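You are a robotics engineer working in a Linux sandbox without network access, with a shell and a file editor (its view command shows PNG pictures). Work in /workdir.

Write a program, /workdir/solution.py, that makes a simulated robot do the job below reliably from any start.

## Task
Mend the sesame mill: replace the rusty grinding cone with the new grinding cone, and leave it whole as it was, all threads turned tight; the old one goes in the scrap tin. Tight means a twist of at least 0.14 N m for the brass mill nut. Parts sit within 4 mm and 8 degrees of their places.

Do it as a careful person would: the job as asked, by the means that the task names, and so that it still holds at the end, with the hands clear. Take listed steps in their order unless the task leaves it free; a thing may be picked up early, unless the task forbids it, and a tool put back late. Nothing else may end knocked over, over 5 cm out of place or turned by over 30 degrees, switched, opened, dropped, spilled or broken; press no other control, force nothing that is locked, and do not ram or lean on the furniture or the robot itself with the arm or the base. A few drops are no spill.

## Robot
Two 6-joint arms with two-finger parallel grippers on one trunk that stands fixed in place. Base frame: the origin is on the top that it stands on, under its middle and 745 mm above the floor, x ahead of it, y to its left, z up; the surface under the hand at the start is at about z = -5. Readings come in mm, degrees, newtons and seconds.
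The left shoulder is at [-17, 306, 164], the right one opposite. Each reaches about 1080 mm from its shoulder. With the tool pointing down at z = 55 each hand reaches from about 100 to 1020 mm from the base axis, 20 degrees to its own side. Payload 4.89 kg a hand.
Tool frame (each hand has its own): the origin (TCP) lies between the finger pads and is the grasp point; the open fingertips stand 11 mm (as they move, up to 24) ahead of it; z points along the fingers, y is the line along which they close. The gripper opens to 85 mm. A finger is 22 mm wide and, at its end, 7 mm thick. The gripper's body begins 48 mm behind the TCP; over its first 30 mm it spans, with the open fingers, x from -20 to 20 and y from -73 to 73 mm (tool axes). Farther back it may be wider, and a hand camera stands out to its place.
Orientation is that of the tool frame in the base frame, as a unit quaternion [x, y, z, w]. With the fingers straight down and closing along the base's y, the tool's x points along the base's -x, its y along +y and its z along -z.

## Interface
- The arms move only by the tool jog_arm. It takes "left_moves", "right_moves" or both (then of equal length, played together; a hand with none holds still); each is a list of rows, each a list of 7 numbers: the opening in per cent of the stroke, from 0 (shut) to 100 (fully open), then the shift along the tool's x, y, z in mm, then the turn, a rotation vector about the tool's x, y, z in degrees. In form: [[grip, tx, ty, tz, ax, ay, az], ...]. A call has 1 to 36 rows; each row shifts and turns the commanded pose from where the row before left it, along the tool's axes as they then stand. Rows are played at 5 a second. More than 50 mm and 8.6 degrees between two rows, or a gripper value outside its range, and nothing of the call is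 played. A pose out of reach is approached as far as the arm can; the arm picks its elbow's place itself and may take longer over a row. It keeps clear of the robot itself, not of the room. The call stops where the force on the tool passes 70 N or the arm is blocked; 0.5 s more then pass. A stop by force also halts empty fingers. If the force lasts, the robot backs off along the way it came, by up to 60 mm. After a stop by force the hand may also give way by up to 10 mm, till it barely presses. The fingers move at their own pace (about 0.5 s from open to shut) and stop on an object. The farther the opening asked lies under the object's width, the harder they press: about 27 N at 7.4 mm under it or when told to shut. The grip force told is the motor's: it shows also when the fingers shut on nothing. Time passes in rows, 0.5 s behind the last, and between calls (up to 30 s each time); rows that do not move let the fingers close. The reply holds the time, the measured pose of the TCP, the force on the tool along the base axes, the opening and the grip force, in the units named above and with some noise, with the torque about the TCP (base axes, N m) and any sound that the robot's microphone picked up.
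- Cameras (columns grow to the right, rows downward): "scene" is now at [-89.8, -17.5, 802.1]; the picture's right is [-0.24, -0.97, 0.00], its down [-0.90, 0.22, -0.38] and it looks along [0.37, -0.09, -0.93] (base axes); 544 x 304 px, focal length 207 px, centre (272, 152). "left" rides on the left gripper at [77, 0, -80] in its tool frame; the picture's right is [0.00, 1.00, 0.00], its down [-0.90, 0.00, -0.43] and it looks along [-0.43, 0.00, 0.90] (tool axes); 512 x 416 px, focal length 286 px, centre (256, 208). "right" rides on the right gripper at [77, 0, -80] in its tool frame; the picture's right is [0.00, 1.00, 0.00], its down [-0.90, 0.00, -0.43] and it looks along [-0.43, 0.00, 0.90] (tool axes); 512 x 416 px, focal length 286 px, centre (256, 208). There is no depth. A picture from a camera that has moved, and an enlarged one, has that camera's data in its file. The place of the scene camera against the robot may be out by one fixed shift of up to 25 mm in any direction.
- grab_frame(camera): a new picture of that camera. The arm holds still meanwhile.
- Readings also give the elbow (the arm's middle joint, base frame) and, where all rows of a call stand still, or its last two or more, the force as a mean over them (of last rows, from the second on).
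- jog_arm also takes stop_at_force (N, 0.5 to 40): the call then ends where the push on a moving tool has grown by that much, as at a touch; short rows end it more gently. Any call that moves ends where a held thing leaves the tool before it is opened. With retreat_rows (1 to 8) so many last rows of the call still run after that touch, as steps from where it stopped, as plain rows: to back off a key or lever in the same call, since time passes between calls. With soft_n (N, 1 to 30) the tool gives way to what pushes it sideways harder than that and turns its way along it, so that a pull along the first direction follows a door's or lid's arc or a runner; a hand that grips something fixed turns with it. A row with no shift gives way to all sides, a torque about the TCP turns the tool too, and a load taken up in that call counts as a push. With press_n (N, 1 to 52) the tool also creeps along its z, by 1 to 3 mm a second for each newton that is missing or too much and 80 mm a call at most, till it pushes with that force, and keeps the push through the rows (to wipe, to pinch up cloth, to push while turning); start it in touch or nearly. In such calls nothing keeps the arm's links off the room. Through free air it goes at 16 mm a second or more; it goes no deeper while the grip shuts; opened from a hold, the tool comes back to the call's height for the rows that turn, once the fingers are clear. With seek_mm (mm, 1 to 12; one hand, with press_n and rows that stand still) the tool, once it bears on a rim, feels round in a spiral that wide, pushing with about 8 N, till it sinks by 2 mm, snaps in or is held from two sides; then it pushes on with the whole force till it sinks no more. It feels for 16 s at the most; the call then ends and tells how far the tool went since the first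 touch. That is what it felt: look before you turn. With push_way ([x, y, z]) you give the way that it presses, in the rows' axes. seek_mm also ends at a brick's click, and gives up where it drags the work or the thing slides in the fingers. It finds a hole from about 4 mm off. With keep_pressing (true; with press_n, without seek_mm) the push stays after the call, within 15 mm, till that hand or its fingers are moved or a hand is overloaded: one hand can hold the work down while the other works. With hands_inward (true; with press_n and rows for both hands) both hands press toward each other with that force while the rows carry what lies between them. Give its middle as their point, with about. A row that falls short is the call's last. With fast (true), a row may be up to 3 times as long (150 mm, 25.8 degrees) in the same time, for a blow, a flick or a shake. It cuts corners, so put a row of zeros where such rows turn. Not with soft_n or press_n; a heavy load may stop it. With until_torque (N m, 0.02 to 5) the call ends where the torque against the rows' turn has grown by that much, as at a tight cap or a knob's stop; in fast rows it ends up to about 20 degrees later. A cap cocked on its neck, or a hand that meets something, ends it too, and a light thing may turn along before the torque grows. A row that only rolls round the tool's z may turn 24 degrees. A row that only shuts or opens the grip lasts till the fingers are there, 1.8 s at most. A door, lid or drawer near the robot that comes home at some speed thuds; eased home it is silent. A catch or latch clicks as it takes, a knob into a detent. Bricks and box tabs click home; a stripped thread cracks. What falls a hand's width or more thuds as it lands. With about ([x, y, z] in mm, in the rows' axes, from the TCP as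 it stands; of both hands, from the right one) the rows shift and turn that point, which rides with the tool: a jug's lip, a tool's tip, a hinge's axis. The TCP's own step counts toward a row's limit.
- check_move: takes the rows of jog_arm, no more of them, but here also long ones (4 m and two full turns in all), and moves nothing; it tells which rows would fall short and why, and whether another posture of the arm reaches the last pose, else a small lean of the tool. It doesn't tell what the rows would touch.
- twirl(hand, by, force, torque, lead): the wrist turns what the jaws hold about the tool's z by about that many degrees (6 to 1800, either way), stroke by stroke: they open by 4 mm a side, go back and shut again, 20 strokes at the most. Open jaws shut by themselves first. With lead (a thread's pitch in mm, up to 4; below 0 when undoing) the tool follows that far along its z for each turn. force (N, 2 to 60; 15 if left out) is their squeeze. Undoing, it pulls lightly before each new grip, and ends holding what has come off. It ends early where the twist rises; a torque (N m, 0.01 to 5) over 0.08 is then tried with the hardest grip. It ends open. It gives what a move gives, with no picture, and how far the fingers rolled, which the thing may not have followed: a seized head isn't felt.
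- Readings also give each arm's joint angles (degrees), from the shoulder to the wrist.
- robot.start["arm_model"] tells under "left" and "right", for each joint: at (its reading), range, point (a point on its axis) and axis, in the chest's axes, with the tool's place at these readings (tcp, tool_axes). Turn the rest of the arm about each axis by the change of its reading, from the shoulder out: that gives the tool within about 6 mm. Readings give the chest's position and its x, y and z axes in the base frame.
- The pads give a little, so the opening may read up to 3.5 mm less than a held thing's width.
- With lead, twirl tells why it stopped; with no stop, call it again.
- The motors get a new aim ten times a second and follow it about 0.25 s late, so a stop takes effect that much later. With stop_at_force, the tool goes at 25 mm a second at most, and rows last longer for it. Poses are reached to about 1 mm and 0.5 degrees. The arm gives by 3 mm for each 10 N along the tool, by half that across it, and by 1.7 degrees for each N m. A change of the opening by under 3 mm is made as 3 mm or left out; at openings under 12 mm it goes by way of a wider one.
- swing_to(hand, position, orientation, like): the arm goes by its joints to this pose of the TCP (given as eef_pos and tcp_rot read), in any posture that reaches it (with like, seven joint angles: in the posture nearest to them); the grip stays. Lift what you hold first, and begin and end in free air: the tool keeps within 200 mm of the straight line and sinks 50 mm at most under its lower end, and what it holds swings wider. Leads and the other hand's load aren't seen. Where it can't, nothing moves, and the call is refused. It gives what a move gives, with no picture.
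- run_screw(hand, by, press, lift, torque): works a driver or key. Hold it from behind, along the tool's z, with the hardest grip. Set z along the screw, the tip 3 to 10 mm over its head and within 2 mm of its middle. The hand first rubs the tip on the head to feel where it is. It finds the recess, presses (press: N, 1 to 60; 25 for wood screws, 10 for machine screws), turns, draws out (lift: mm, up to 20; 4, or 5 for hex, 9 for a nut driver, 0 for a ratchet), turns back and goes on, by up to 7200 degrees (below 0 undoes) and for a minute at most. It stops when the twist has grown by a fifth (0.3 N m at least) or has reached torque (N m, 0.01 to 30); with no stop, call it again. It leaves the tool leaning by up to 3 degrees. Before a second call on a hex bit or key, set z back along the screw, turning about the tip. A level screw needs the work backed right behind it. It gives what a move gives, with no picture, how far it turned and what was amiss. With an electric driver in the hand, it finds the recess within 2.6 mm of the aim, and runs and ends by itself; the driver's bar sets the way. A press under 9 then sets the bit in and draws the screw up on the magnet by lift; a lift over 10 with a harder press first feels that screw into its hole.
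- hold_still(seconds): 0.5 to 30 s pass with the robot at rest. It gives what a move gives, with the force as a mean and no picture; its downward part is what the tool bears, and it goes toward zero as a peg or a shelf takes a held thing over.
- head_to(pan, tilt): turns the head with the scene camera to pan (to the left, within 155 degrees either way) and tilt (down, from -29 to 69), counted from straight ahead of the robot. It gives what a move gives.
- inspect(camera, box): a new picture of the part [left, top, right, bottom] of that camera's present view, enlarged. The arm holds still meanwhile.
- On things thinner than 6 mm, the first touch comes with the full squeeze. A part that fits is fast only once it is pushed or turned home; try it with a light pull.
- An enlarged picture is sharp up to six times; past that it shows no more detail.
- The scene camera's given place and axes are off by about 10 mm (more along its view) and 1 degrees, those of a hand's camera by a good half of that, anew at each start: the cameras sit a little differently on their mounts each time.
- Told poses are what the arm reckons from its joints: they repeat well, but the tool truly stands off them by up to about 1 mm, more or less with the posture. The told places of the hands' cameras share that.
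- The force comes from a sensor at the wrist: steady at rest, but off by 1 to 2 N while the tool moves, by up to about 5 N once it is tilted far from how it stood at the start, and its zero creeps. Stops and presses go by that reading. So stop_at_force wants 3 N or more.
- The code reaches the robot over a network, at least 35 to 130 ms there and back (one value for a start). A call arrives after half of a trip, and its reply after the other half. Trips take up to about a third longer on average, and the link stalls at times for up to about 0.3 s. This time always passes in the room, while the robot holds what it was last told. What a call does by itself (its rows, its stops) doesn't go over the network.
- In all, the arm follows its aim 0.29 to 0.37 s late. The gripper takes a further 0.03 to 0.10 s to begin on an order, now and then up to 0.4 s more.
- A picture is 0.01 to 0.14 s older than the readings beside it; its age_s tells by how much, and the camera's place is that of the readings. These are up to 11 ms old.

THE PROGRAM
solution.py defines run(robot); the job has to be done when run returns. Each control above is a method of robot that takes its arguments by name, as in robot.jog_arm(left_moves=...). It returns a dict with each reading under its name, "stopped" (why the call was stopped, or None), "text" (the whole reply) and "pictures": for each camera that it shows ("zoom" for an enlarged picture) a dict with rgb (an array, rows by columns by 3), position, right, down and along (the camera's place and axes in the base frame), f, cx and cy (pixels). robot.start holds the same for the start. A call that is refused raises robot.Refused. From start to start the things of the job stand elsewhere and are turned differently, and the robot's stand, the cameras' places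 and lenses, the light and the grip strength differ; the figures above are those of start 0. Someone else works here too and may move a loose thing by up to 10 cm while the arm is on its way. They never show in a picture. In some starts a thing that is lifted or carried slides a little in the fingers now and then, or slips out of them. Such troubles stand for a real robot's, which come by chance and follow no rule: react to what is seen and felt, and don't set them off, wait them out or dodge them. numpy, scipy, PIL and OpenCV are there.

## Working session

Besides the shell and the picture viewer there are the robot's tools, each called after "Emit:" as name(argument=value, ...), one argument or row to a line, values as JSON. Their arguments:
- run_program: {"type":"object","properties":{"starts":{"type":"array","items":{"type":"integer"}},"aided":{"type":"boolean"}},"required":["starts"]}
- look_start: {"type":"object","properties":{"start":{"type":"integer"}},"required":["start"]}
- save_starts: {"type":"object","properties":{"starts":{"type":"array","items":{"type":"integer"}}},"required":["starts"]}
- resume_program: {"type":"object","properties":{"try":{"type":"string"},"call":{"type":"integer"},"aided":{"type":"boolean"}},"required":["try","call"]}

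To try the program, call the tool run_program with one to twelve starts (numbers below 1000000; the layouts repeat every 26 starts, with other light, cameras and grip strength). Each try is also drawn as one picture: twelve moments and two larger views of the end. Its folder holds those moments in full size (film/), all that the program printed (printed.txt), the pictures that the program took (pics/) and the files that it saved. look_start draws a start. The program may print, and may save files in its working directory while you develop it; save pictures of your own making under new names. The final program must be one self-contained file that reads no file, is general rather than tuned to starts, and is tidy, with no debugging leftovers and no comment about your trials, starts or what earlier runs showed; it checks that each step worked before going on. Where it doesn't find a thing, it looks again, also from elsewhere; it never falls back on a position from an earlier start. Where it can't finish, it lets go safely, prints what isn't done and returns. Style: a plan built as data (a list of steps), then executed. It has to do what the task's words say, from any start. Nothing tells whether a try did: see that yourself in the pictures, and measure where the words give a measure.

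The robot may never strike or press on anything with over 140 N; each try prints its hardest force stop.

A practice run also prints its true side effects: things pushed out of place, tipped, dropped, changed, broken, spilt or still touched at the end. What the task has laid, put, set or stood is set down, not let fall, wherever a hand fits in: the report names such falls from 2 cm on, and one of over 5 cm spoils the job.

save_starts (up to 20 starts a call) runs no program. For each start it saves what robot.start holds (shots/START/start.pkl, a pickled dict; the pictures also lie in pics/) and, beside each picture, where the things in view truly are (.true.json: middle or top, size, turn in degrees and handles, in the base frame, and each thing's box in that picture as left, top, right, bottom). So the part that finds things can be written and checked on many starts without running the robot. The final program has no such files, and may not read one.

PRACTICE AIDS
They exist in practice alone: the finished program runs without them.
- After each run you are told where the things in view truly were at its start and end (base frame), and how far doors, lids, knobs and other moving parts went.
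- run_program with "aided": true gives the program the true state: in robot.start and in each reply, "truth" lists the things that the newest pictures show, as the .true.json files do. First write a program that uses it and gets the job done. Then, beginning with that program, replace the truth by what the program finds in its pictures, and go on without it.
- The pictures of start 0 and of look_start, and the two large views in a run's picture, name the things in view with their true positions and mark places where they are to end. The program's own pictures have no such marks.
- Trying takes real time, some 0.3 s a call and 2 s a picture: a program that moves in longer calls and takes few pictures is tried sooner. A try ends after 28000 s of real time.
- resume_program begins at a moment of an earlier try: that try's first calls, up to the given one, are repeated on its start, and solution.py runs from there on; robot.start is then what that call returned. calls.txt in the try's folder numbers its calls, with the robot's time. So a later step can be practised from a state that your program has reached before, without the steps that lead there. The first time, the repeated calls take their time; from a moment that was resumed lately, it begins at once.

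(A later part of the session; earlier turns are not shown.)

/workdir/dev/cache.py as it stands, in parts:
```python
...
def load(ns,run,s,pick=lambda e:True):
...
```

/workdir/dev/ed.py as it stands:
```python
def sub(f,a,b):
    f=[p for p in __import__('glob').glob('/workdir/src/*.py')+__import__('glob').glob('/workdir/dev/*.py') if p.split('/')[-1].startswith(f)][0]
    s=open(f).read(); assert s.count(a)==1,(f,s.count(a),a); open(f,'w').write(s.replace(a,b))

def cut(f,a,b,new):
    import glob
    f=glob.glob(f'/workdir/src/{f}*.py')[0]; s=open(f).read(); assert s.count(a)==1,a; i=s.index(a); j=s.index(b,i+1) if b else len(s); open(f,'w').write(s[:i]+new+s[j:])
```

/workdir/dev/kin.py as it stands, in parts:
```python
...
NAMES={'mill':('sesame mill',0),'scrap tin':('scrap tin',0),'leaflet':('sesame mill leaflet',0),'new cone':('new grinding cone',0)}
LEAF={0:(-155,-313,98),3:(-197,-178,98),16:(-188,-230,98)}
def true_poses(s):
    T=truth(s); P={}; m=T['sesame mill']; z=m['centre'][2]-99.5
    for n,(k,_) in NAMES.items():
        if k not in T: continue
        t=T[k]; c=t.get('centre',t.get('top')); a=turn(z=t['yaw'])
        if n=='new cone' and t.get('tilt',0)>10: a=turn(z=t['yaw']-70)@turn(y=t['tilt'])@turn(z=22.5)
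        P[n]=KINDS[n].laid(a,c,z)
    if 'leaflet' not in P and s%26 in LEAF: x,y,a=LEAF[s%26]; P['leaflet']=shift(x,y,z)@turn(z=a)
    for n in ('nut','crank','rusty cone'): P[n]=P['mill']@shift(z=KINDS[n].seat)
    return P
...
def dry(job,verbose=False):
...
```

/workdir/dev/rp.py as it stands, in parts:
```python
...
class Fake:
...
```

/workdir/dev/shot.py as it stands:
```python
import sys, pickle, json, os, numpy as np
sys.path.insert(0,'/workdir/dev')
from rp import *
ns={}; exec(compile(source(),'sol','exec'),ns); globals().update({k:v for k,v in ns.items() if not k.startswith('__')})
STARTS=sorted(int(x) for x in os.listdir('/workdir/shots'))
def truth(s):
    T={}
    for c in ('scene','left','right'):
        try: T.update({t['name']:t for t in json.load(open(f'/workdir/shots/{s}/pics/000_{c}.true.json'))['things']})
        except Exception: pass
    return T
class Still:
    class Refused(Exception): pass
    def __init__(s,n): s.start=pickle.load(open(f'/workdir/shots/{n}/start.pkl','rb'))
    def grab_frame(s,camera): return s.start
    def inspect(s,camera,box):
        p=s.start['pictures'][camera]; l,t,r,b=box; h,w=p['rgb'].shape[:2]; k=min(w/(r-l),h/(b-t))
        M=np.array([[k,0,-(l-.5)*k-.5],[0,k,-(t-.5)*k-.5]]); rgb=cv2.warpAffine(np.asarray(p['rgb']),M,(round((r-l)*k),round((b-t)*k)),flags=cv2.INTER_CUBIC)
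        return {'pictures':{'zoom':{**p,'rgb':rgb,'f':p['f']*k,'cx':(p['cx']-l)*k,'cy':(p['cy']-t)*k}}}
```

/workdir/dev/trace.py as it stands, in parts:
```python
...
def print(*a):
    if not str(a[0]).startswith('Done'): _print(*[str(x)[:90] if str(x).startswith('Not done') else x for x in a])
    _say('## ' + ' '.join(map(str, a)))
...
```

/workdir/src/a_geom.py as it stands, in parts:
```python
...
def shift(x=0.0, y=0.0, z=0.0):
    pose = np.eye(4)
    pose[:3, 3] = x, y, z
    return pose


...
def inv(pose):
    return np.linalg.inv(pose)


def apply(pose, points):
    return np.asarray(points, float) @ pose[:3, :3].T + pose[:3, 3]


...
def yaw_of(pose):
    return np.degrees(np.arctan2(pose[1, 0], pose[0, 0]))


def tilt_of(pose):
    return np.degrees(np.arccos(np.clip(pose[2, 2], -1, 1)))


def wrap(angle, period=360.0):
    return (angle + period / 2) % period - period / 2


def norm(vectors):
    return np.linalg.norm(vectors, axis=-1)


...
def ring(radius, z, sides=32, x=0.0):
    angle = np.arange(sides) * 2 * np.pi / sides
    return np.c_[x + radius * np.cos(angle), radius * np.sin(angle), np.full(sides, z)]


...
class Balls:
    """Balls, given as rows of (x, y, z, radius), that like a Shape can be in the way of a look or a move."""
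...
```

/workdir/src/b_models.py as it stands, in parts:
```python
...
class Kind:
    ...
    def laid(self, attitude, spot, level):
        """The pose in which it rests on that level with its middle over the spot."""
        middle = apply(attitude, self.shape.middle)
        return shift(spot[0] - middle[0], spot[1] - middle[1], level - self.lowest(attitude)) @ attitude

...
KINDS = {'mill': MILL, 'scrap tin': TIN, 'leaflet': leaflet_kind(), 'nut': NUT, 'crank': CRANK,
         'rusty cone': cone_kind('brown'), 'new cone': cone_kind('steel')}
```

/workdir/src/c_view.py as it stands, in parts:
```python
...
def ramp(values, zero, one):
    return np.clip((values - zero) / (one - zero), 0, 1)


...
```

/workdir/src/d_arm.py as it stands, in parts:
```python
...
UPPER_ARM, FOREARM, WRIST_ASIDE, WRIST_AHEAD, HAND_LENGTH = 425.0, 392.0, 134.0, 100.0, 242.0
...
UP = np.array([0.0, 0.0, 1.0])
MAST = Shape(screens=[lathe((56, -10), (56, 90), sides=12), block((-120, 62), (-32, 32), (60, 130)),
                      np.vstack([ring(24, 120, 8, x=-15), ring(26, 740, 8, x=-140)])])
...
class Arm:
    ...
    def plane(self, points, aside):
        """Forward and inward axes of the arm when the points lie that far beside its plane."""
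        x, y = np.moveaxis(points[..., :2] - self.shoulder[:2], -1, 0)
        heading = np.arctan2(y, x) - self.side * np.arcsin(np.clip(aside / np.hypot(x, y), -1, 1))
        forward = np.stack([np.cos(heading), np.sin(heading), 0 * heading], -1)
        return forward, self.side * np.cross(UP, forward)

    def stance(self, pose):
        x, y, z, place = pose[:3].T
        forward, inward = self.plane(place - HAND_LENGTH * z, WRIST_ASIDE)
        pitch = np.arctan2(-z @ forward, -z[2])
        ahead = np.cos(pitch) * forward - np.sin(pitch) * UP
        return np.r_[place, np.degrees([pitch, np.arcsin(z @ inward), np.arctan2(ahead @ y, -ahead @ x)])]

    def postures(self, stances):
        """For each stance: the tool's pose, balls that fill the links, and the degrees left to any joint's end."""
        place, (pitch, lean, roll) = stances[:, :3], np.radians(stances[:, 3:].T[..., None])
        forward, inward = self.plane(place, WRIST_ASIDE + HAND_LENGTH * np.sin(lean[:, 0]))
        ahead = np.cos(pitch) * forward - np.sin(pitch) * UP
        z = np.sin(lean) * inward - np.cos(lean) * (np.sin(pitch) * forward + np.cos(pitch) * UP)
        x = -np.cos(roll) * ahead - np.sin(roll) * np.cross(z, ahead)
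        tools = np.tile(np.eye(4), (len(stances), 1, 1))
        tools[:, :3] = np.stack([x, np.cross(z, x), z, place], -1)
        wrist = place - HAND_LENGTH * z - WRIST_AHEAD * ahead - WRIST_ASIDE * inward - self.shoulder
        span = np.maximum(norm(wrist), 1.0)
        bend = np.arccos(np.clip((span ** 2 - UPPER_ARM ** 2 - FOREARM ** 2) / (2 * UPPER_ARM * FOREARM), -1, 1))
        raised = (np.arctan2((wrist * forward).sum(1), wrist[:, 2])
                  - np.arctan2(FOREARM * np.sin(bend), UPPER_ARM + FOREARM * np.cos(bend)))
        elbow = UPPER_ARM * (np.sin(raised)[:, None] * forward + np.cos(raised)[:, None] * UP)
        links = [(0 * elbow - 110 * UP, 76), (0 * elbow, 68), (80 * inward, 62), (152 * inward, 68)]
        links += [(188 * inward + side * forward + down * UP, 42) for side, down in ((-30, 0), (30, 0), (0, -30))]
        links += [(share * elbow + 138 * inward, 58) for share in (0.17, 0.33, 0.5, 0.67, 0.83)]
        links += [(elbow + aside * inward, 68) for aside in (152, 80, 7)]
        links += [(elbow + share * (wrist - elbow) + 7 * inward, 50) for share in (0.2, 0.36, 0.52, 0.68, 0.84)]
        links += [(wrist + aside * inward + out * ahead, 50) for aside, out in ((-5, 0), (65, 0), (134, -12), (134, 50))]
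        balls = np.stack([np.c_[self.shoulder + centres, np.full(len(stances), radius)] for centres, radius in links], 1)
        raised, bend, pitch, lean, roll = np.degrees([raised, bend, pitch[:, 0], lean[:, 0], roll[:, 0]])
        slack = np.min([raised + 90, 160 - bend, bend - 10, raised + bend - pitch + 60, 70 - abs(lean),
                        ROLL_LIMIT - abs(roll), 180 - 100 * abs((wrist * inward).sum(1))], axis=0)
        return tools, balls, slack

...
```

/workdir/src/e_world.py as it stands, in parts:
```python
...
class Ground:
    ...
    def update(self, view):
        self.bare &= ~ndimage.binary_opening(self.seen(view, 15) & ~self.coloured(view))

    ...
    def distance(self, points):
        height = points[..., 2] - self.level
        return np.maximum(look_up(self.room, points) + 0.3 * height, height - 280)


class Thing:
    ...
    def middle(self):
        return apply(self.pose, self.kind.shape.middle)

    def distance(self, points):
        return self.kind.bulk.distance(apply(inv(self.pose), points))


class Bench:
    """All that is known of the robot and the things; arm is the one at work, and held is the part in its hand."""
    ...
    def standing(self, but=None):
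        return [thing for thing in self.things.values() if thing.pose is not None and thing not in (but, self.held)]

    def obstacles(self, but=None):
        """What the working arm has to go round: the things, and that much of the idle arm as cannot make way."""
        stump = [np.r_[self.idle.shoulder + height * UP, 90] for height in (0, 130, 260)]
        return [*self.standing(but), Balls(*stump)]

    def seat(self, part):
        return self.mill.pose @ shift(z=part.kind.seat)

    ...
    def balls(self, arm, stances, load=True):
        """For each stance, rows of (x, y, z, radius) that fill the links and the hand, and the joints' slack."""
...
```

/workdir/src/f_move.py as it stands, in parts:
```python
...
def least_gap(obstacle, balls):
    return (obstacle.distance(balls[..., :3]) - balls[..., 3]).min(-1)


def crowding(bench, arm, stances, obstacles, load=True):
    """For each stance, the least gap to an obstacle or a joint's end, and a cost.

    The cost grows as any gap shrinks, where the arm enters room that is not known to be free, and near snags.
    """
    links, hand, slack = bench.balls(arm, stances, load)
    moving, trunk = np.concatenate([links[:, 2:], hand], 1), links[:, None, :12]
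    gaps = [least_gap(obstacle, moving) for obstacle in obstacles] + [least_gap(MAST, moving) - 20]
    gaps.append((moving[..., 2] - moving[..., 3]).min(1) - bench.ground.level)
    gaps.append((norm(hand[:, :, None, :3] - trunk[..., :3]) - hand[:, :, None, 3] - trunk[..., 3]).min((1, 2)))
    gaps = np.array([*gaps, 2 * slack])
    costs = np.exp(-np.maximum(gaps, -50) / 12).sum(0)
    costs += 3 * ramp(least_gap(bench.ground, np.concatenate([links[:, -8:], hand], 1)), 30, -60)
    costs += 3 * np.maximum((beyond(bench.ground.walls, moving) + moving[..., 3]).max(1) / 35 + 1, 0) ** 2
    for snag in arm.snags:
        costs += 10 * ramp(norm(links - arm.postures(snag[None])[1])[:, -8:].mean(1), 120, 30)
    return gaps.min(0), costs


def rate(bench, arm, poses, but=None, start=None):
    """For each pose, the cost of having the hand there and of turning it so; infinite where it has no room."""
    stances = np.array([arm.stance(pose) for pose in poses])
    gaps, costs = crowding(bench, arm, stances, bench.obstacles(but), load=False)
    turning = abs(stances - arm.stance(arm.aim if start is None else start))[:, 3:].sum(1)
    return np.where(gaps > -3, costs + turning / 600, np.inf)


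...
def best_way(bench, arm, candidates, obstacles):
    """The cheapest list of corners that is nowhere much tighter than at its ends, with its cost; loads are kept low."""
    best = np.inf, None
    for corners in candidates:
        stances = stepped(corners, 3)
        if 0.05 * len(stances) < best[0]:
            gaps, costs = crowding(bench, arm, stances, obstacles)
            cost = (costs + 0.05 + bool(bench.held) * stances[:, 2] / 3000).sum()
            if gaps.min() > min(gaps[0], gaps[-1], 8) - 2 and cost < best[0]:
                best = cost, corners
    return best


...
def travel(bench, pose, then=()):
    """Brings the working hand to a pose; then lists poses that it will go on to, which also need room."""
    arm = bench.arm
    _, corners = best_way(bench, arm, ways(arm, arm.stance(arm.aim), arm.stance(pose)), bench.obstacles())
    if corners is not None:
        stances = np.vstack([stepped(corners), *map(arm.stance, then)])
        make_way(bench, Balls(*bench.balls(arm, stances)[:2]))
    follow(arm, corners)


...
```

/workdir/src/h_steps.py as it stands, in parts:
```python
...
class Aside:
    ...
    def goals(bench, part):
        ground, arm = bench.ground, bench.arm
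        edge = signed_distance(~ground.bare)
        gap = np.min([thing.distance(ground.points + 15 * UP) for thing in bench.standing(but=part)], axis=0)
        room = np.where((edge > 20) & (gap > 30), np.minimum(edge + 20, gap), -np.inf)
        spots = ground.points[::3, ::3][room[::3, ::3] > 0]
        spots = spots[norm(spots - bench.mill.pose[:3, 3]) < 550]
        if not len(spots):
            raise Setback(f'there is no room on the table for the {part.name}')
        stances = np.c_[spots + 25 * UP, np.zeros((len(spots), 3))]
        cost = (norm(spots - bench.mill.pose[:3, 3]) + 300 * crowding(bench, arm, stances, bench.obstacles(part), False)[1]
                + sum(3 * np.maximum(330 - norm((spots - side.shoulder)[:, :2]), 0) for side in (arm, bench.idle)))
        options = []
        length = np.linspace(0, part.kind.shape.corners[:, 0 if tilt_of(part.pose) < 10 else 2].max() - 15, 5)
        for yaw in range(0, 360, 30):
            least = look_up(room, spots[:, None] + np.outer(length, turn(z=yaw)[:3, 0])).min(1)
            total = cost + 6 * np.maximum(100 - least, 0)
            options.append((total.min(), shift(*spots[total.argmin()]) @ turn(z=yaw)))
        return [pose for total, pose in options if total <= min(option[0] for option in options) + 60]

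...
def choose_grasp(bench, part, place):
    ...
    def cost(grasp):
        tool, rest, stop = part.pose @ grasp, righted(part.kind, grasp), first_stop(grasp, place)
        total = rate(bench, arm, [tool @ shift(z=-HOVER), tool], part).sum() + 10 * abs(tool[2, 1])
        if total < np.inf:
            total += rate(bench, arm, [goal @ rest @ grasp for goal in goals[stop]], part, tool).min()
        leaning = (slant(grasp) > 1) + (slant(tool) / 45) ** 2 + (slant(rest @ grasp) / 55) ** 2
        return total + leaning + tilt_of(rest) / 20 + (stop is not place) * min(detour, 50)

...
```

```bash
cd /workdir && cat > dev/why.py <<'E'
import sys; sys.path.insert(0,'/workdir/dev')
from kin import *
np.set_printoptions(suppress=True,precision=0,linewidth=200)
class Stop(BaseException): pass
def gaps(N,b,arm,st,obs,load=True):
    links,hand,slack=b.balls(arm,st,load); mv=np.concatenate([links[:,2:],hand],1); tr=links[:,None,:12]; G={}
    for o in [*obs,N['MAST']]:
        d=o.distance(mv[...,:3])-mv[...,3]-20*(o is N['MAST']); G[getattr(o,'name','mast' if o is N['MAST'] else 'arm')]=d.min(1),d.argmin(1)+2
    d=(norm(hand[:,:,None,:3]-tr[...,:3])-hand[:,:,None,3]-tr[...,3]).min(1); G['self']=d.min(1),d.argmin(1); G['joint']=2*slack,0*d.argmin(1); d=mv[...,2]-mv[...,3]-b.ground.level; G['table']=d.min(1),d.argmin(1)+2
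    return G
def show(G,lim=10): return ' '.join('%s %.0f@%d/%d b%d'%(k,g.min(),g.argmin(),len(g),i[g.argmin()]) for k,(g,i) in G.items() if g.min()<lim)
def why(job):
    N,rob,B,out=dry(job,True); bw=N['best_way']; last=[]
    def best_way(b,arm,c,obs): c=list(c); last.append((b,arm,c,obs)); return bw(b,arm,c,obs)
    N['best_way']=best_way; rt=N['rate']; R=[]
    def rate(b,arm,poses,but=None,start=None): r=rt(b,arm,poses,but,start); R.append((b,arm,poses,but,r)); return r
    N['rate']=rate; cg=N['choose_grasp']
    def choose(*a): R.clear(); return cg(*a)
    N['choose_grasp']=choose
    def pr(a):
        if a.startswith('Setback'): print(job,a); out.append(a); raise Stop()
    N['print']=pr
    try: N['run'](rob)
    except Stop: pass
    b=(last or R)[-1][0]; print(' ',{t.name:np.r_[t.middle[:2],yaw_of(t.pose)].astype(int).tolist() for t in b.standing()},b.arm.name,b.arm.stance(b.arm.aim),b.idle.stance(b.idle.aim))
    if not out: return
    if 'clear way' in out[-1]:
        b,arm,c,obs=last[-1]; print('  ',c[0])
        for w in c[:1]+c[-6:]: print('    ',len(w),w[1][2],show(gaps(N,b,arm,N['stepped'](w,3),obs)))
    elif 'out of the way' in out[-1]:
        for b,arm,c,obs in last[-60::6]: print('    ',arm.name,c[0][-1],show(gaps(N,b,arm,N['stepped'](c[0],3),obs)))
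    else:
        for b,arm,poses,but,r in R[-24:]: st=np.array([arm.stance(p) for p in poses]); print('    ',arm.name,len(poses),st[-1],'%.1f'%r.min(),show(gaps(N,b,arm,st,b.obstacles(but),False),0))
if __name__=='__main__':
    for a in sys.argv[1:]: why(tuple(map(int,(a+':0').split(':')[:2])))
E
python dev/why.py 0 11 13 16 17 40
```

```text
(0, 0) Setback: the right arm has no clear way.
  {'mill': [238, -258, 89], 'scrap tin': [290, 25, 52], 'leaflet': [-130, -309, 98], 'crank': [238, -216, 89], 'new cone': [17, -183, -70]} right [ 238. -258.  327.    0.    0.   -0.] [556. -78. 368.   0.   0. -34.]
   [array([ 238., -258.,  327.,    0.,    0.,   -0.]), array([ 208., -210.,  277.,    5.,  -21.,   44.])]
     2 276.57757818501807 leaflet 7@30/34 b4 new cone -1@9/34 b6
     4 410.0 leaflet 7@39/58 b4 new cone -1@18/58 b6
     6 410.0 leaflet 7@75/94 b4 new cone -1@15/94 b6
     6 410.0 leaflet 7@72/91 b4 new cone -1@16/91 b6
     4 480.0 leaflet 7@45/67 b4 new cone -1@24/67 b6
     6 480.0 leaflet 7@81/103 b4 new cone -1@21/103 b6
     6 480.0 leaflet 7@78/100 b4 new cone -1@22/100 b6
(11, 0) Setback: the left arm cannot get out of the way.
  {'mill': [209, 183, -55], 'scrap tin': [89, -185, -108], 'leaflet': [486, 365, -93], 'crank': [233, 148, -55], 'new cone': [275, -48, -98]} right [475.  -2. 390.   0.  -0.  32.] [412. 461. 424.   0.   0.  29.]
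     right [209. 183. 327.   0.   0.  -0.] 
     left [272. 464. 710.   0.   0.  29.] mill -13@16/28 b4
     left [456. 494. 580.   0.   0.  29.] mill -9@12/16 b6
     left [458. 354. 580.   0.   0.  29.] mill -13@5/19 b5
     left [253. 250. 450.   0.   0.  29.] mill -13@6/25 b5
     left [371. 164. 580.   0.   0.  29.] mill -13@4/31 b5
     left [142. 176. 580.   0.   0.  29.] mill -13@8/37 b5
     left [ 67. 204. 710.   0.   0.  29.] mill -13@14/43 b5
     left [  9. 168. 580.   0.   0.  29.] mill -13@13/43 b5
(13, 0) Setback: the right arm has no clear way.
  {'mill': [183, 64, -67], 'scrap tin': [7, -191, -66], 'leaflet': [437, 222, -85], 'nut': [360, -129, -179], 'crank': [459, -196, -119], 'rusty cone': [7, -203, -65]} right [ 144. -150.  120.   10.  -11.  -49.] [ -8. 214. 710.   0.   0. -26.]
   [array([ 144., -150.,  120.,   10.,  -11.,  -49.]), array([ 405., -373.,  120.,    8.,   13.,   57.])]
     2 120.0908438276702 rusty cone -2@20/73 b6
     4 410.0 rusty cone -2@44/121 b6
     6 410.0 rusty cone -2@44/148 b6
     6 410.0 rusty cone -2@70/148 b6
     4 480.0 rusty cone -2@50/133 b6
     6 480.0 rusty cone -2@50/160 b6
     6 480.0 rusty cone -2@76/160 b6
(16, 0) Setback: the right arm has no clear way.
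  {'mill': [169, -155, 134], 'scrap tin': [309, 270, 87], 'leaflet': [-163, -226, 98], 'crank': [139, -124, 134], 'new cone': [189, 32, 143]} right [ 451. -485.  433.    0.    0.  -29.] [472.  52. 411.   0.   0. -28.]
   [array([ 451., -485.,  433.,    0.,    0.,  -29.]), array([ 169., -155.,  327.,    0.,    0.,   -0.])]
     2 327.0 mill -6@12/37 b5
     4 433.4 mill -6@12/46 b5
     6 433.4 mill -6@7/73 b5
     6 433.4 mill -6@7/73 b5
     4 480.0 mill -6@21/61 b5
     6 480.0 mill -6@16/88 b5
     6 480.0 mill -6@16/88 b5
(17, 0) Setback: the hand has no room to take the new cone.
  {'mill': [243, 58, -56], 'scrap tin': [152, -196, -107], 'leaflet': [492, 246, -81], 'nut': [243, 58, -56], 'crank': [266, 23, -56], 'rusty cone': [243, 58, -56], 'new cone': [99, -76, 153]} right [ 99. -76. 300.   0.  -0. 120.] [ 67. 203. 710.   0.   0.  51.]
     right 11 [ 345. -130.   90.    0.    0.  150.] 0.2 crank -2@8/11 b43
     right 2 [ 123.  -53.   14.   69.    9. -177.] inf mill -83@0/2 b39 nut -37@1/2 b22 crank -21@1/2 b23 rusty cone -46@0/2 b39 joint -24@0/2 b0 table -57@1/2 b43
     right 2 [ 124.  -53.   18.   54.    8. -174.] inf mill -65@0/2 b43 nut -42@1/2 b23 crank -37@0/2 b40 rusty cone -54@1/2 b41 joint -19@0/2 b0 table -21@1/2 b43
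     right 2 [ 122.  -55.   21.   38.    7. -171.] inf mill -66@0/2 b43 nut -37@0/2 b40 crank -20@0/2 b40 rusty cone -42@0/2 b43 joint -14@0/2 b0
     right 2 [ 119.  -57.   22.   23.    5. -168.] inf mill -33@1/2 b43 nut -4@0/2 b43 crank -20@0/2 b43 rusty cone -24@0/2 b43 joint -8@0/2 b0
     right 2 [ 116.  -60.   22.    9.    2. -165.] 4.2 mill -14@1/2 b43 mast -11@1/2 b37 joint -2@0/2 b0
     right 2 [ 114.  -62.   22.   -6.   -2. -162.] inf mast -24@1/2 b37
     right 2 [ 111.  -64.   22.  -20.   -8. -159.] inf mast -29@1/2 b37
     right 2 [ 108.  -67.   22.  -33.  -16. -156.] inf mast -19@1/2 b36 joint -4@0/2 b0
     right 2 [ 106.  -69.   19.  -45.  -27. -156.] inf scrap tin -4@1/2 b29 mast -20@1/2 b12 joint -12@0/2 b0
     right 2 [ 105.  -70.   16.  -59.  -37. -160.] inf scrap tin -18@1/2 b20 mast -97@1/2 b12 self -12@0/2 b8 table -25@1/2 b22
     right 2 [105. -70.  16. -59. -37.  20.] inf scrap tin -18@1/2 b20 mast -97@1/2 b12 self -12@0/2 b8 table -49@1/2 b43
     right 2 [106. -69.  19. -45. -27.  24.] inf scrap tin -4@1/2 b36 mast -20@1/2 b12 joint -12@0/2 b0 table -14@1/2 b43
     right 2 [108. -67.  22. -33. -16.  24.] inf mast -19@1/2 b29 joint -4@0/2 b0
     right 2 [111. -64.  22. -20.  -8.  21.] inf mast -29@1/2 b30
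     right 2 [114. -62.  22.  -6.  -2.  18.] inf mast -24@1/2 b30
     right 2 [116. -60.  22.   9.   2.  15.] 1.5 mast -11@1/2 b30
     right 2 [119. -57.  22.  23.   5.  12.] 1.3 mast -4@1/2 b43
     right 2 [122. -55.  21.  38.   7.   9.] inf mill -30@1/2 b40 nut -37@0/2 b40 crank -20@0/2 b40 rusty cone -19@0/2 b40
     right 2 [124. -53.  18.  54.   8.   6.] inf mill -59@1/2 b40 nut -42@1/2 b23 crank -37@0/2 b40 rusty cone -54@1/2 b41
     right 2 [123. -53.  14.  69.   9.   3.] inf mill -83@0/2 b39 nut -37@1/2 b22 crank -21@1/2 b23 rusty cone -46@0/2 b39
(40, 0) Setback: the left arm cannot get out of the way.
  {'mill': [244, 197, -142], 'scrap tin': [19, -154, -80], 'leaflet': [500, 195, -92], 'crank': [210, 171, -142], 'new cone': [181, -67, 144]} right [474.  15. 391.   0.   0.  33.] [505. 601. 400.  -0.   0.  38.]
     right [244. 197. 327.   0.   0.   0.] 
     left [315. 459. 450.   0.   0.  38.] mill -1@24/28 b6
     left [300. 326. 450.   0.   0.  38.] mill -4@18/37 b5
     left [440. 286. 580.   0.   0.  38.] mill -4@13/37 b5
     left [221. 219. 580.   0.   0.  38.] mill -4@19/49 b5
     left [140. 219. 710.   0.   0.  38.] mill -4@25/55 b5
     left [ 99. 165. 580.   0.   0.  38.] mill -4@22/55 b5
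     left [ 29. 206. 710.   0.   0.  38.] mill -4@39/61 b5
```

```bash
cd /workdir && cat > /tmp/t4.py <<'E'
import sys; sys.path.insert(0,'/workdir/dev')
from kin import *
import glob
for d in sorted(glob.glob('/workdir/runs/01[6-9]_*')+glob.glob('/workdir/runs/02*_*')):
    try: rec=pickle.load(open(d+'/rec.pkl','rb')); P=true_poses(int(d.split('start')[1]))
    except Exception as e: continue
    if 'arm_model' not in rec[0][2]: continue
    rob=Fake(rec,0); b=Bench(rob); res={}; prev={}; stops=[]
    for n,(nm,k,rep) in enumerate(rec):
        if isinstance(rep,str) or 'left_eef_pos' not in rep: continue
        b.link.readings.update(rep)
        for a in (b.arm,b.idle):
            p=a.pose; inw=a.plane(p[:3,3]-HAND_LENGTH*p[:3,2],WRIST_ASIDE)[1]; h=np.arctan2(inw[1],inw[0]); h0=prev.get(a.name,h); prev[a.name]=h
            hs=h0+np.linspace(0,1,20)*wrap(h-h0,2*np.pi); c=a.shoulder+158*np.c_[np.cos(hs),np.sin(hs),0*hs]
            for t in ('mill','leaflet'):
                if t in P:
                    g=KINDS[t].bulk.distance(apply(inv(P[t]),c))-60
                    if t=='mill':
                        q=apply(inv(P[t]),c); g=np.hypot(norm(q[:,:2])-57,q[:,2]-141)-60
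                    if g.min()<res.get((a.name,t),(30,))[0]: res[a.name,t]=(round(g.min()),n)
        if rep.get('stopped') and 'asked' not in rep['stopped'] and 'left the tool' not in rep['stopped']: stops.append((n,rep['stopped'][11:75]))
    if res: print(d[14:],res,stops[:2])
E
python /tmp/t4.py
```

```text
016_start11 {('left', 'mill'): (12, 13)} []
016_start12 {('left', 'mill'): (26, 0)} []
017_start11 {('left', 'mill'): (12, 13)} []
017_start12 {('left', 'mill'): (26, 0)} []
018_start0 {('right', 'leaflet'): (-12, 146)} []
018_start11 {('left', 'mill'): (12, 13)} []
018_start14 {('left', 'mill'): (25, 0)} []
018_start15 {('left', 'mill'): (7, 51)} []
018_start16 {('right', 'mill'): (16, 13), ('right', 'leaflet'): (13, 17)} []
018_start19 {('left', 'mill'): (18, 0)} []
018_start3 {('right', 'leaflet'): (10, 15)} []
019_start11 {('left', 'mill'): (12, 0)} []
019_start15 {('left', 'mill'): (27, 0)} []
019_start16 {('right', 'mill'): (18, 0)} []
019_start22 {('left', 'mill'): (26, 0)} []
020_start16 {('right', 'mill'): (18, 0)} []
021_start15 {('left', 'mill'): (27, 0)} [(156, 'row 1 (right hand): the force on the tool passed its limit at 10'), (164, 'row 1 (right hand): the force on the tool passed its limit at 10')]
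021_start3 {('right', 'leaflet'): (10, 23)} [(689, 'row 1 (right hand): the force on the tool passed its limit at 10'), (745, 'row 2 (right hand): the force on the tool passed its limit at 70')]
022_start0 {('right', 'leaflet'): (8, 43)} []
022_start15 {('left', 'mill'): (27, 0)} []
022_start3 {('right', 'leaflet'): (10, 21)} []
```

```bash
cd /workdir && cat dev/moved.py; for d in 018_start0 018_start3 021_start3 022_start3 022_start0 018_start16 018_start15 018_start11; do echo $d; grep -n "TRUE sesame mill" runs/$d/log.txt | sed 's/ *TRUE sesame//' | head -8 | tr '\n' ' '; echo; done
```

```text
import sys,glob,re,numpy as np
for f in sorted(sum((glob.glob(f'/workdir/runs/{int(r):03d}_start*/log.txt') for r in sys.argv[1:]),[])):
    last={}; tcp={}; n=0
    for l in open(f):
        m=re.match(r' +#(\d+) t\S+ jog_ ([lr])\d+ .*?\[(.*?)\] F',l)
        if m: n=m[1]; tcp[m[2]]=np.array(eval(m[3]))
        m=re.match(r' +TRUE (.*?) \((\[.*?\]), (.*?), (.*?)\)',l)
        if m:
            p=np.array(eval(m[2]))
            if m[1] in last and np.linalg.norm((p-last[m[1]])[:2])>3 and all(np.linalg.norm(t-p)>90 for t in tcp.values()): print(f[14:-8],n,m[1],last[m[1]],p,m[3],m[4])
            last[m[1]]=p
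018_start0
3: mill ([238.0, -258.0, 95.0], 89.0, 0) 45: mill leaflet ([-155.0, -313.0, 128.0], 98.0, 0) 267: mill leaflet ([-159.0, -315.0, 128.0], 97.0, 0) 329: mill leaflet ([-167.0, -320.0, 128.0], 96.0, 0) 383: mill leaflet ([-168.0, -320.0, 128.0], 96.0, 0) 
018_start3
3: mill ([180.0, -116.0, 96.0], 131.0, 0) 39: mill leaflet ([-197.0, -178.0, 129.0], 98.0, 0) 
021_start3
2: mill ([180.0, -116.0, 96.0], 131.0, 0) 60: mill leaflet ([-197.0, -178.0, 129.0], 98.0, 0) 
022_start3
2: mill ([180.0, -116.0, 96.0], 131.0, 0) 54: mill leaflet ([-197.0, -178.0, 129.0], 98.0, 0) 
022_start0
2: mill ([238.0, -258.0, 95.0], 89.0, 0) 58: mill leaflet ([-155.0, -313.0, 128.0], 98.0, 0) 
018_start16
3: mill ([169.0, -155.0, 98.0], 134.0, 0) 39: mill leaflet ([-188.0, -230.0, 131.0], 87.0, 0) 608: mill ([169.0, -156.0, 98.0], 134.0, 0) 
018_start15
3: mill ([220.0, 219.0, 95.0], -74.0, 0) 52: mill leaflet ([510.0, 402.0, 129.0], -85.0, 0) 78: mill ([221.0, 220.0, 95.0], -75.0, 0) 
018_start11
3: mill ([209.0, 183.0, 94.0], -55.0, 0) 9: mill leaflet ([486.0, 365.0, 127.0], -93.0, 0) 
```

```bash
cd /workdir && grep -h -i "itself\|short\|REFUSED" runs/0[12]*/log.txt | cut -c1-420 | sed 's/F\[.*r-\?[0-9.]* //' | sort | uniq | head -8; grep -rn -i "check_move" runs/00*/calls.txt | head -3
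```

```text
     #103 jog_arm REFUSED row 6 steps farther than a row can; nothing moved
     #147 t239.7 jog_ r36 g0  [214.5, 132.9, 322.7] as the arm can: row 35 (row 35: joint 6 at its end (1 is at the shoulder); short by 3.0 mm and 2.0 degrees)']
     #150 t241.2 jog_ r1 g0  [214.3, 133.0, 322.8] as the arm can: row 1 (row 1: joint 6 at its end (1 is at the shoulder); short by 4.0 mm and 2.0 degrees)']
     #151 t242.1 jog_ r1 g0  [215.3, 132.8, 318.7] as the arm can: row 1 (row 1: joint 6 at its end (1 is at the shoulder); short by 13.0 mm and 2.0 degrees)']
     #151 t259.5 jog_ r35 g0  [162.7, 123.2, 325.5] as the arm can: row 34 (row 34: joint 6 at its end (1 is at the shoulder); short by 5.0 mm and 5.0 degrees)']
     #152 t243.2 jog_ r1 g0  [215.2, 132.9, 316.1] as the arm can: row 1 (row 1: joint 6 at its end (1 is at the shoulder); short by 10.0 mm and 2.0 degrees)']
     #153 t244.1 jog_ r1 g0  [215.3, 133.5, 313.8] as the arm can: row 1 (row 1: joint 6 at its end (1 is at the shoulder); short by 8.0 mm and 2.0 degrees)']
     #154 t245.0 jog_ r1 g0  [215.3, 133.8, 312.0] as the arm can: row 1 (row 1: joint 6 at its end (1 is at the shoulder); short by 7.0 mm and 2.0 degrees)']
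```

```bash
cd /workdir && grep -i "itself\|short\|REFUSED" runs/0[12]*/log.txt | grep -v "joint 6" | cut -c1-520 | sed 's/F\[.*r-\?[0-9]\+\.[0-9] //' | awk -F: '!s[$1]++ || c[$1]++<1' | head -8
```

```text
runs/014_start2/log.txt:     #103 jog_arm REFUSED row 6 steps farther than a row can; nothing moved
runs/014_start2/log.txt:## Setback: jog_arm was refused: row 6 steps farther than a row can; nothing moved.
runs/017_start10/log.txt:## Setback: the right hand fell short of its goal.
runs/017_start10/log.txt:## Setback: the right hand fell short of its goal.
runs/018_start7/log.txt:     #26 t39.8 jog_ l11 g100  [292.3, 160.1, 580.0]  ['left hand out of reach, approached as far as the arm can: row 5 (row 5: the arm would meet the other arm; short by 8.0 mm and 1.0 degrees)']
runs/018_start7/log.txt:## Setback: the left hand fell short of its goal.
runs/021_start17/log.txt:     #38 t61.8 jog_ r19 g52  [68.7, -98.3, 92.7]  ["right hand out of reach, approached as far as the arm can: row 18 (row 18: the arm would meet the robot's body; short by 8.0 mm and 0.0 degrees)"]
runs/021_start17/log.txt:     #40 t64.2 jog_ r2 g52  [68.7, -98.0, 93.1]  ["right hand out of reach, approached as far as the arm can: row 1 (row 1: the arm would meet the robot's body; short by 8.0 mm and 2.0 degrees)"]
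```

```bash
cd /workdir && cat > /tmp/e5.py <<'E'
import sys; sys.path.insert(0,'/workdir/dev')
from ed import *
sub('d_',"""(80 * inward, 62), (152 * inward, 68)]
        links += [(188 * inward + side * forward + down * UP, 42) for side, down in ((-30, 0), (30, 0), (0, -30))]""",
"""(80 * inward, 61), (150 * inward, 61)]
        links += [(194 * inward + x * forward + y * UP, 20) for x, y, _ in ring(41, 0, 8) if y < 1]""")
sub('f_',"links[:, None, :12]","links[:, None, :14]")
sub('f_',"""    gaps = [least_gap(obstacle, moving) for obstacle in obstacles] + [least_gap(MAST, moving) - 20]""",
"""    gaps = [least_gap(MAST, moving) - 10, *(least_gap(obstacle, moving) for obstacle in obstacles)]""")
sub('f_',"costs = np.exp(-np.maximum(gaps, -50) / 12).sum(0)","costs = np.exp(-np.maximum(gaps, -50) / 12).sum(0) + 3 * ramp(gaps[0], 14, 4)")
sub('f_','''"""The cheapest list of corners that is nowhere much tighter than at its ends, with its cost; loads are kept low."""''',
'''"""The cheapest list of corners along which nothing is touched, with its cost; loads are kept low."""''')
sub('f_',"""            cost = (costs + 0.05 + bool(bench.held) * stances[:, 2] / 3000).sum()
            if gaps.min() > min(gaps[0], gaps[-1], 8) - 2 and cost < best[0]:""","""            ends = min(gaps[0], gaps[-1], 8)
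            cost = (costs + 0.05 + bool(bench.held) * stances[:, 2] / 3000).sum() + 10 * max(ends - gaps.min(), 0)
            if gaps.min() > min(ends, 0) - 4 and cost < best[0]:""")
sub('kin',"16:(-188,-230,98)","16:(-188,-230,87)")
sub('kin',"P[n]=KINDS[n].laid(a,c,z)","P[n]=KINDS[n].laid(a,c,z) if n!='leaflet' else shift(c[0],c[1],z)@a")
E
python /tmp/e5.py; export OMP_NUM_THREADS=1; python dev/kin.py 0 11 13 16 17 40 52 121; cat > /tmp/t5.py <<'E'
import sys; sys.path.insert(0,'/workdir/dev')
from why import *
np.set_printoptions(precision=1)
for s in map(int,sys.argv[1:]):
    N,rob,B,out=dry((s,0),True); b=N['Bench'](rob); N['survey'](b)
    sites=[t.middle+r*UP for t,r in ((b.mill,110),(b.tin,80),(b.new_cone,40)) if t.pose is not None]
    print(s,np.array(sites)[:,:2].astype(int).tolist())
    for a in (b.arm,b.idle):
        C=[np.sort(N['rate'](b,a,N['all_round'](a,x),b.new_cone)) for x in sites]
        print('  ',a.name,'mill max %.1f look %.1f'%(C[0][-1],min(N['lookout_costs'](b,a))),[round(c[0],1) for c in C[1:]],norm(sites-a.shoulder))
        for x in sites: print('        ',show(gaps(N,b,a,np.array([a.stance(p) for p in N['all_round'](a,x)]),b.obstacles(b.new_cone)),5))
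E
python /tmp/t5.py 0 26 3 16
```

```text
(0, 0) 39s cpu3  ['Not done: have the new cone standing ready; unscrew the nut ', 'Setback: the right arm has no clear way.']
(11, 0) 173s cpu9 Rnu0/0 Rru15/15 
(13, 0) 185s cpu11 Rnu0/0 Rru15/15 Rne15/15 
(16, 0) 191s cpu10 Rnu0/0 Rcr15/15 Rru15/15 
(17, 0) 246s cpu12 Rne90/9 Rne90/9 Rne90/9 Rne90/9 Rne105/6 Rne105/6 Rne105/6 Rne105/6 Rne105/6 Rne105/6 Rne105/5 Rne105/5 Rne105/5 Rne105/5 Rne105/5 Rne105/5 ['Not done: have the new cone standing ready; unscrew the nut ', 'Setback: the new cone is not seen on the table.']
(40, 0) 184s cpu9 Rnu0/0 
(52, 0) 38s cpu2  ['Not done: have the new cone standing ready; unscrew the nut ', 'Setback: the right arm has no clear way.']
(121, 0) 245s cpu11 Rne90/10 Rne105/5 Rne105/5 Rne105/5 Rne105/6 Rne105/6 Rne105/6 Rne105/6 Rne105/6 Rne105/6 Rne105/6 Rne105/6 Rne105/6 Rne105/5 Rne105/5 Rne105/5 ['Not done: have the new cone standing ready; unscrew the nut ', 'Setback: the new cone is not seen on the table.']
0 [[238, -258], [290, 25], [17, -183]]
   right mill max 12.2 look 58.7 [np.float64(0.6), np.float64(inf)] [244.2 506.2 253.2]
         
         
         leaflet -24@0/11 b6
   left mill max inf look inf [np.float64(inf), np.float64(inf)] [702.3 463.  609.7]
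         arm -71@0/11 b2
         arm -71@0/11 b2
         arm -71@0/11 b2 mast -4@0/11 b24
26 [[168, 1456], [117, 1172], [389, 1381]]
   right mill max inf look inf [np.float64(inf), np.float64(inf)] [1879.6 1594.6 1832.3]
         leaflet -38@0/11 b6 arm -14@0/11 b18 mast -96@0/11 b14 joint -20@0/11 b0
         leaflet -39@0/11 b6 arm -36@0/11 b18 mast -92@0/11 b14 joint -20@0/11 b0
         leaflet -34@0/11 b6 mast -53@0/11 b14 joint -20@0/11 b0
   left mill max inf look inf [np.float64(inf), np.float64(inf)] [1042.5  757.4 1018.5]
         arm -71@0/11 b2 joint -20@0/11 b0
         arm -71@0/11 b2
         arm -71@0/11 b2 joint -20@0/11 b0
3 [[180, -116], [234, 286], [158, 108]]
   right mill max 0.7 look 3.6 [np.float64(inf), np.float64(1.4)] [329.4 730.6 542.5]
         
         leaflet -4@0/11 b6
         leaflet -3@0/11 b6 mast -6@6/11 b45
   left mill max inf look inf [np.float64(inf), np.float64(inf)] [550.9 231.3 336.2]
         arm -71@0/11 b2
         arm -76@0/11 b20 self -1@5/11 b3
         arm -82@0/11 b19 mast -6@2/11 b45
16 [[169, -155], [309, 270], [189, 32]]
   right mill max 4.0 look 23.0 [np.float64(0.2), np.float64(0.3)] [289.4 736.8 476. ]
         
         
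         mast -4@7/11 b45
   left mill max inf look inf [np.float64(inf), np.float64(inf)] [586.8 299.1 415.9]
         arm -71@0/11 b2
         arm -122@0/11 b19
         arm -71@0/11 b2 mast -4@3/11 b45
```

```bash
cd /workdir && cat > /tmp/e6.py <<'E'
import sys; sys.path.insert(0,'/workdir/dev')
from ed import *
cut('e_',"    def obstacles(self, but=None):","    def seat(self",'''    def obstacles(self, arm, but=None):
        """What an arm has to go round: the things, and that much of the other arm as cannot make way."""
        other = self.idle if arm is self.arm else self.arm
        return [*self.standing(but), Balls(*(np.r_[other.shoulder + height * UP, 90] for height in (0, 130, 260)))]

''')
sub('f_',"bench.obstacles(but), load=False","bench.obstacles(arm, but), load=False")
sub('f_',"bench.obstacles())","bench.obstacles(arm))")
sub('h_',"bench.obstacles(part), False)[1]","bench.obstacles(arm, part), False)[1]")
sub('h_',"        return total + leaning + tilt_of(rest) / 20 + (stop is not place) * min(detour, 50)","        return total + leaning + tilt_of(rest) / 4 + (stop is not place) * min(detour, 50)")
sub('why',"b.obstacles(but)","b.obstacles(arm,but)")
E
python /tmp/e6.py; export OMP_NUM_THREADS=1; sed -i 's/b.obstacles(b.new_cone)/b.obstacles(a,b.new_cone)/' /tmp/t5.py;  python /tmp/t5.py 0 3 16 7; python dev/kin.py
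```

```text
0 [[238, -258], [290, 25], [17, -183]]
   right mill max 12.2 look 58.7 [np.float64(0.6), np.float64(inf)] [244.2 506.2 253.2]
         
         
         leaflet -24@0/11 b6
   left mill max 0.7 look 1.0 [np.float64(0.0), np.float64(3.3)] [702.3 463.  609.7]
         
         
         mast -4@0/11 b24
3 [[180, -116], [234, 286], [158, 108]]
   right mill max 0.7 look 3.6 [np.float64(inf), np.float64(1.4)] [329.4 730.6 542.5]
         
         leaflet -4@0/11 b6
         leaflet -3@0/11 b6 mast -6@6/11 b45
   left mill max 0.6 look 1.0 [np.float64(6.8), np.float64(0.1)] [550.9 231.3 336.2]
         
         self -1@5/11 b3
         mast -6@2/11 b45
16 [[169, -155], [309, 270], [189, 32]]
   right mill max 4.0 look 23.0 [np.float64(0.2), np.float64(0.3)] [289.4 736.8 476. ]
         
         
         mast -4@7/11 b45
   left mill max 0.6 look 1.0 [np.float64(0.1), np.float64(0.1)] [586.8 299.1 415.9]
         
         
         mast -4@3/11 b45
7 [[206, 224], [48, -158], [191, -120]]
   right mill max 0.7 look 1.1 [np.float64(1.1), np.float64(0.1)] [661.7 273.3 337.4]
         
         mast -6@10/11 b45
         
   left mill max 16.2 look 76.9 [np.float64(1.7), np.float64(0.0)] [247.8 583.1 561.5]
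         
         mast -6@5/11 b45
         mast 5@4/11 b45
(0, 0) 311s cpu18 Lnu0/0 Lne15/15 Lne15/15 Lne15/15 Lne15/15 Lne15/15 Lne15/15 Lne15/15 Lne15/15 Lne15/15 Lne15/15 Lne15/15 Lne15/15 Lne15/15 Lne15/15 Lne15/15 Lne15/15 ['Not done: fit the new cone; fit the crank; set the nut on th', 'Setback: the new cone is not seen on the mill.']
(1, 0) 175s cpu10 Lnu0/0 
(2, 0) 170s cpu9 Lnu0/0 
(3, 0) 198s cpu9 Lnu0/0 Lru15/15 
(4, 0) 172s cpu10 Lnu0/0 
(5, 0) 180s cpu9 Lnu0/0 
(6, 0) 170s cpu9 Lnu0/0 
(7, 0) 174s cpu9 Rnu0/0 
(8, 0) 173s cpu9 Lnu0/0 
(9, 0) 166s cpu9 Lnu0/0 
(10, 0) 181s cpu10 Lnu0/0 Lcr15/15 
(11, 0) 173s cpu9 Rnu0/0 Rru15/15 
(12, 0) 185s cpu9 Rnu0/0 
(13, 0) 178s cpu9 Lnu0/0 
(14, 0) 182s cpu9 Rnu0/0 
(15, 0) 174s cpu10 Rnu0/0 Rru15/15 
(16, 0) 174s cpu8 Lnu0/0 
(17, 0) 254s cpu12 Lne90/9 Lne105/6 Lne105/6 Lne105/6 Lne105/6 Lne105/6 Lne105/6 Lne105/6 Lne105/6 Lne105/6 Lne105/6 Lne105/6 Lne105/6 Lne105/6 Lne105/6 Lne105/6 ['Not done: have the new cone standing ready; unscrew the nut ', 'Setback: the new cone is not seen on the table.']
(18, 0) 181s cpu10 Lnu0/0 
(19, 0) 174s cpu9 Rnu0/0 
(20, 0) 171s cpu9 Rnu0/0 
(21, 0) 167s cpu10 Lnu0/0 
(22, 0) 194s cpu10 Rnu0/0 Rne15/15 
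(23, 0) 171s cpu10 Lnu0/0 
(24, 0) 171s cpu10 Lnu0/0 
(25, 0) 173s cpu10 Lnu0/0 
(26, 0) 0s cpu1  ['Not done: measure the mill; have the new cone standing ready', 'Setback: the hand has no room to look at the mill.']
(29, 0) 202s cpu10 Lnu0/0 Lru15/15 
(33, 0) 172s cpu9 Rnu0/0 
(38, 0) 187s cpu10 Rnu0/0 
(39, 0) 177s cpu10 Lnu0/0 
(40, 0) 184s cpu10 Rnu0/0 
(41, 0) 174s cpu10 Rnu0/0 Rru15/15 
(42, 0) 175s cpu9 Lnu0/0 
(43, 0) 46s cpu3  ['Not done: have the new cone standing ready; unscrew the nut ', 'Setback: the hand has no room to take the new cone.']
(46, 0) 173s cpu10 Rnu0/0 
(48, 0) 192s cpu10 Rnu0/0 Rne15/15 
(52, 0) 196s cpu11 Lnu0/0 Lne15/15 
(64, 0) 187s cpu10 Rnu0/0 
(69, 0) 44s cpu2  ['Not done: have the new cone standing ready; unscrew the nut ', 'Setback: the hand has no room to take the new cone.']
(95, 0) 176s cpu9 Rnu0/0 
(121, 0) 203s cpu11 Lne30/30 
(147, 0) 226s cpu12 Lne120/21 Lne45/45 
(173, 0) 184s cpu10 Lnu0/0 
```

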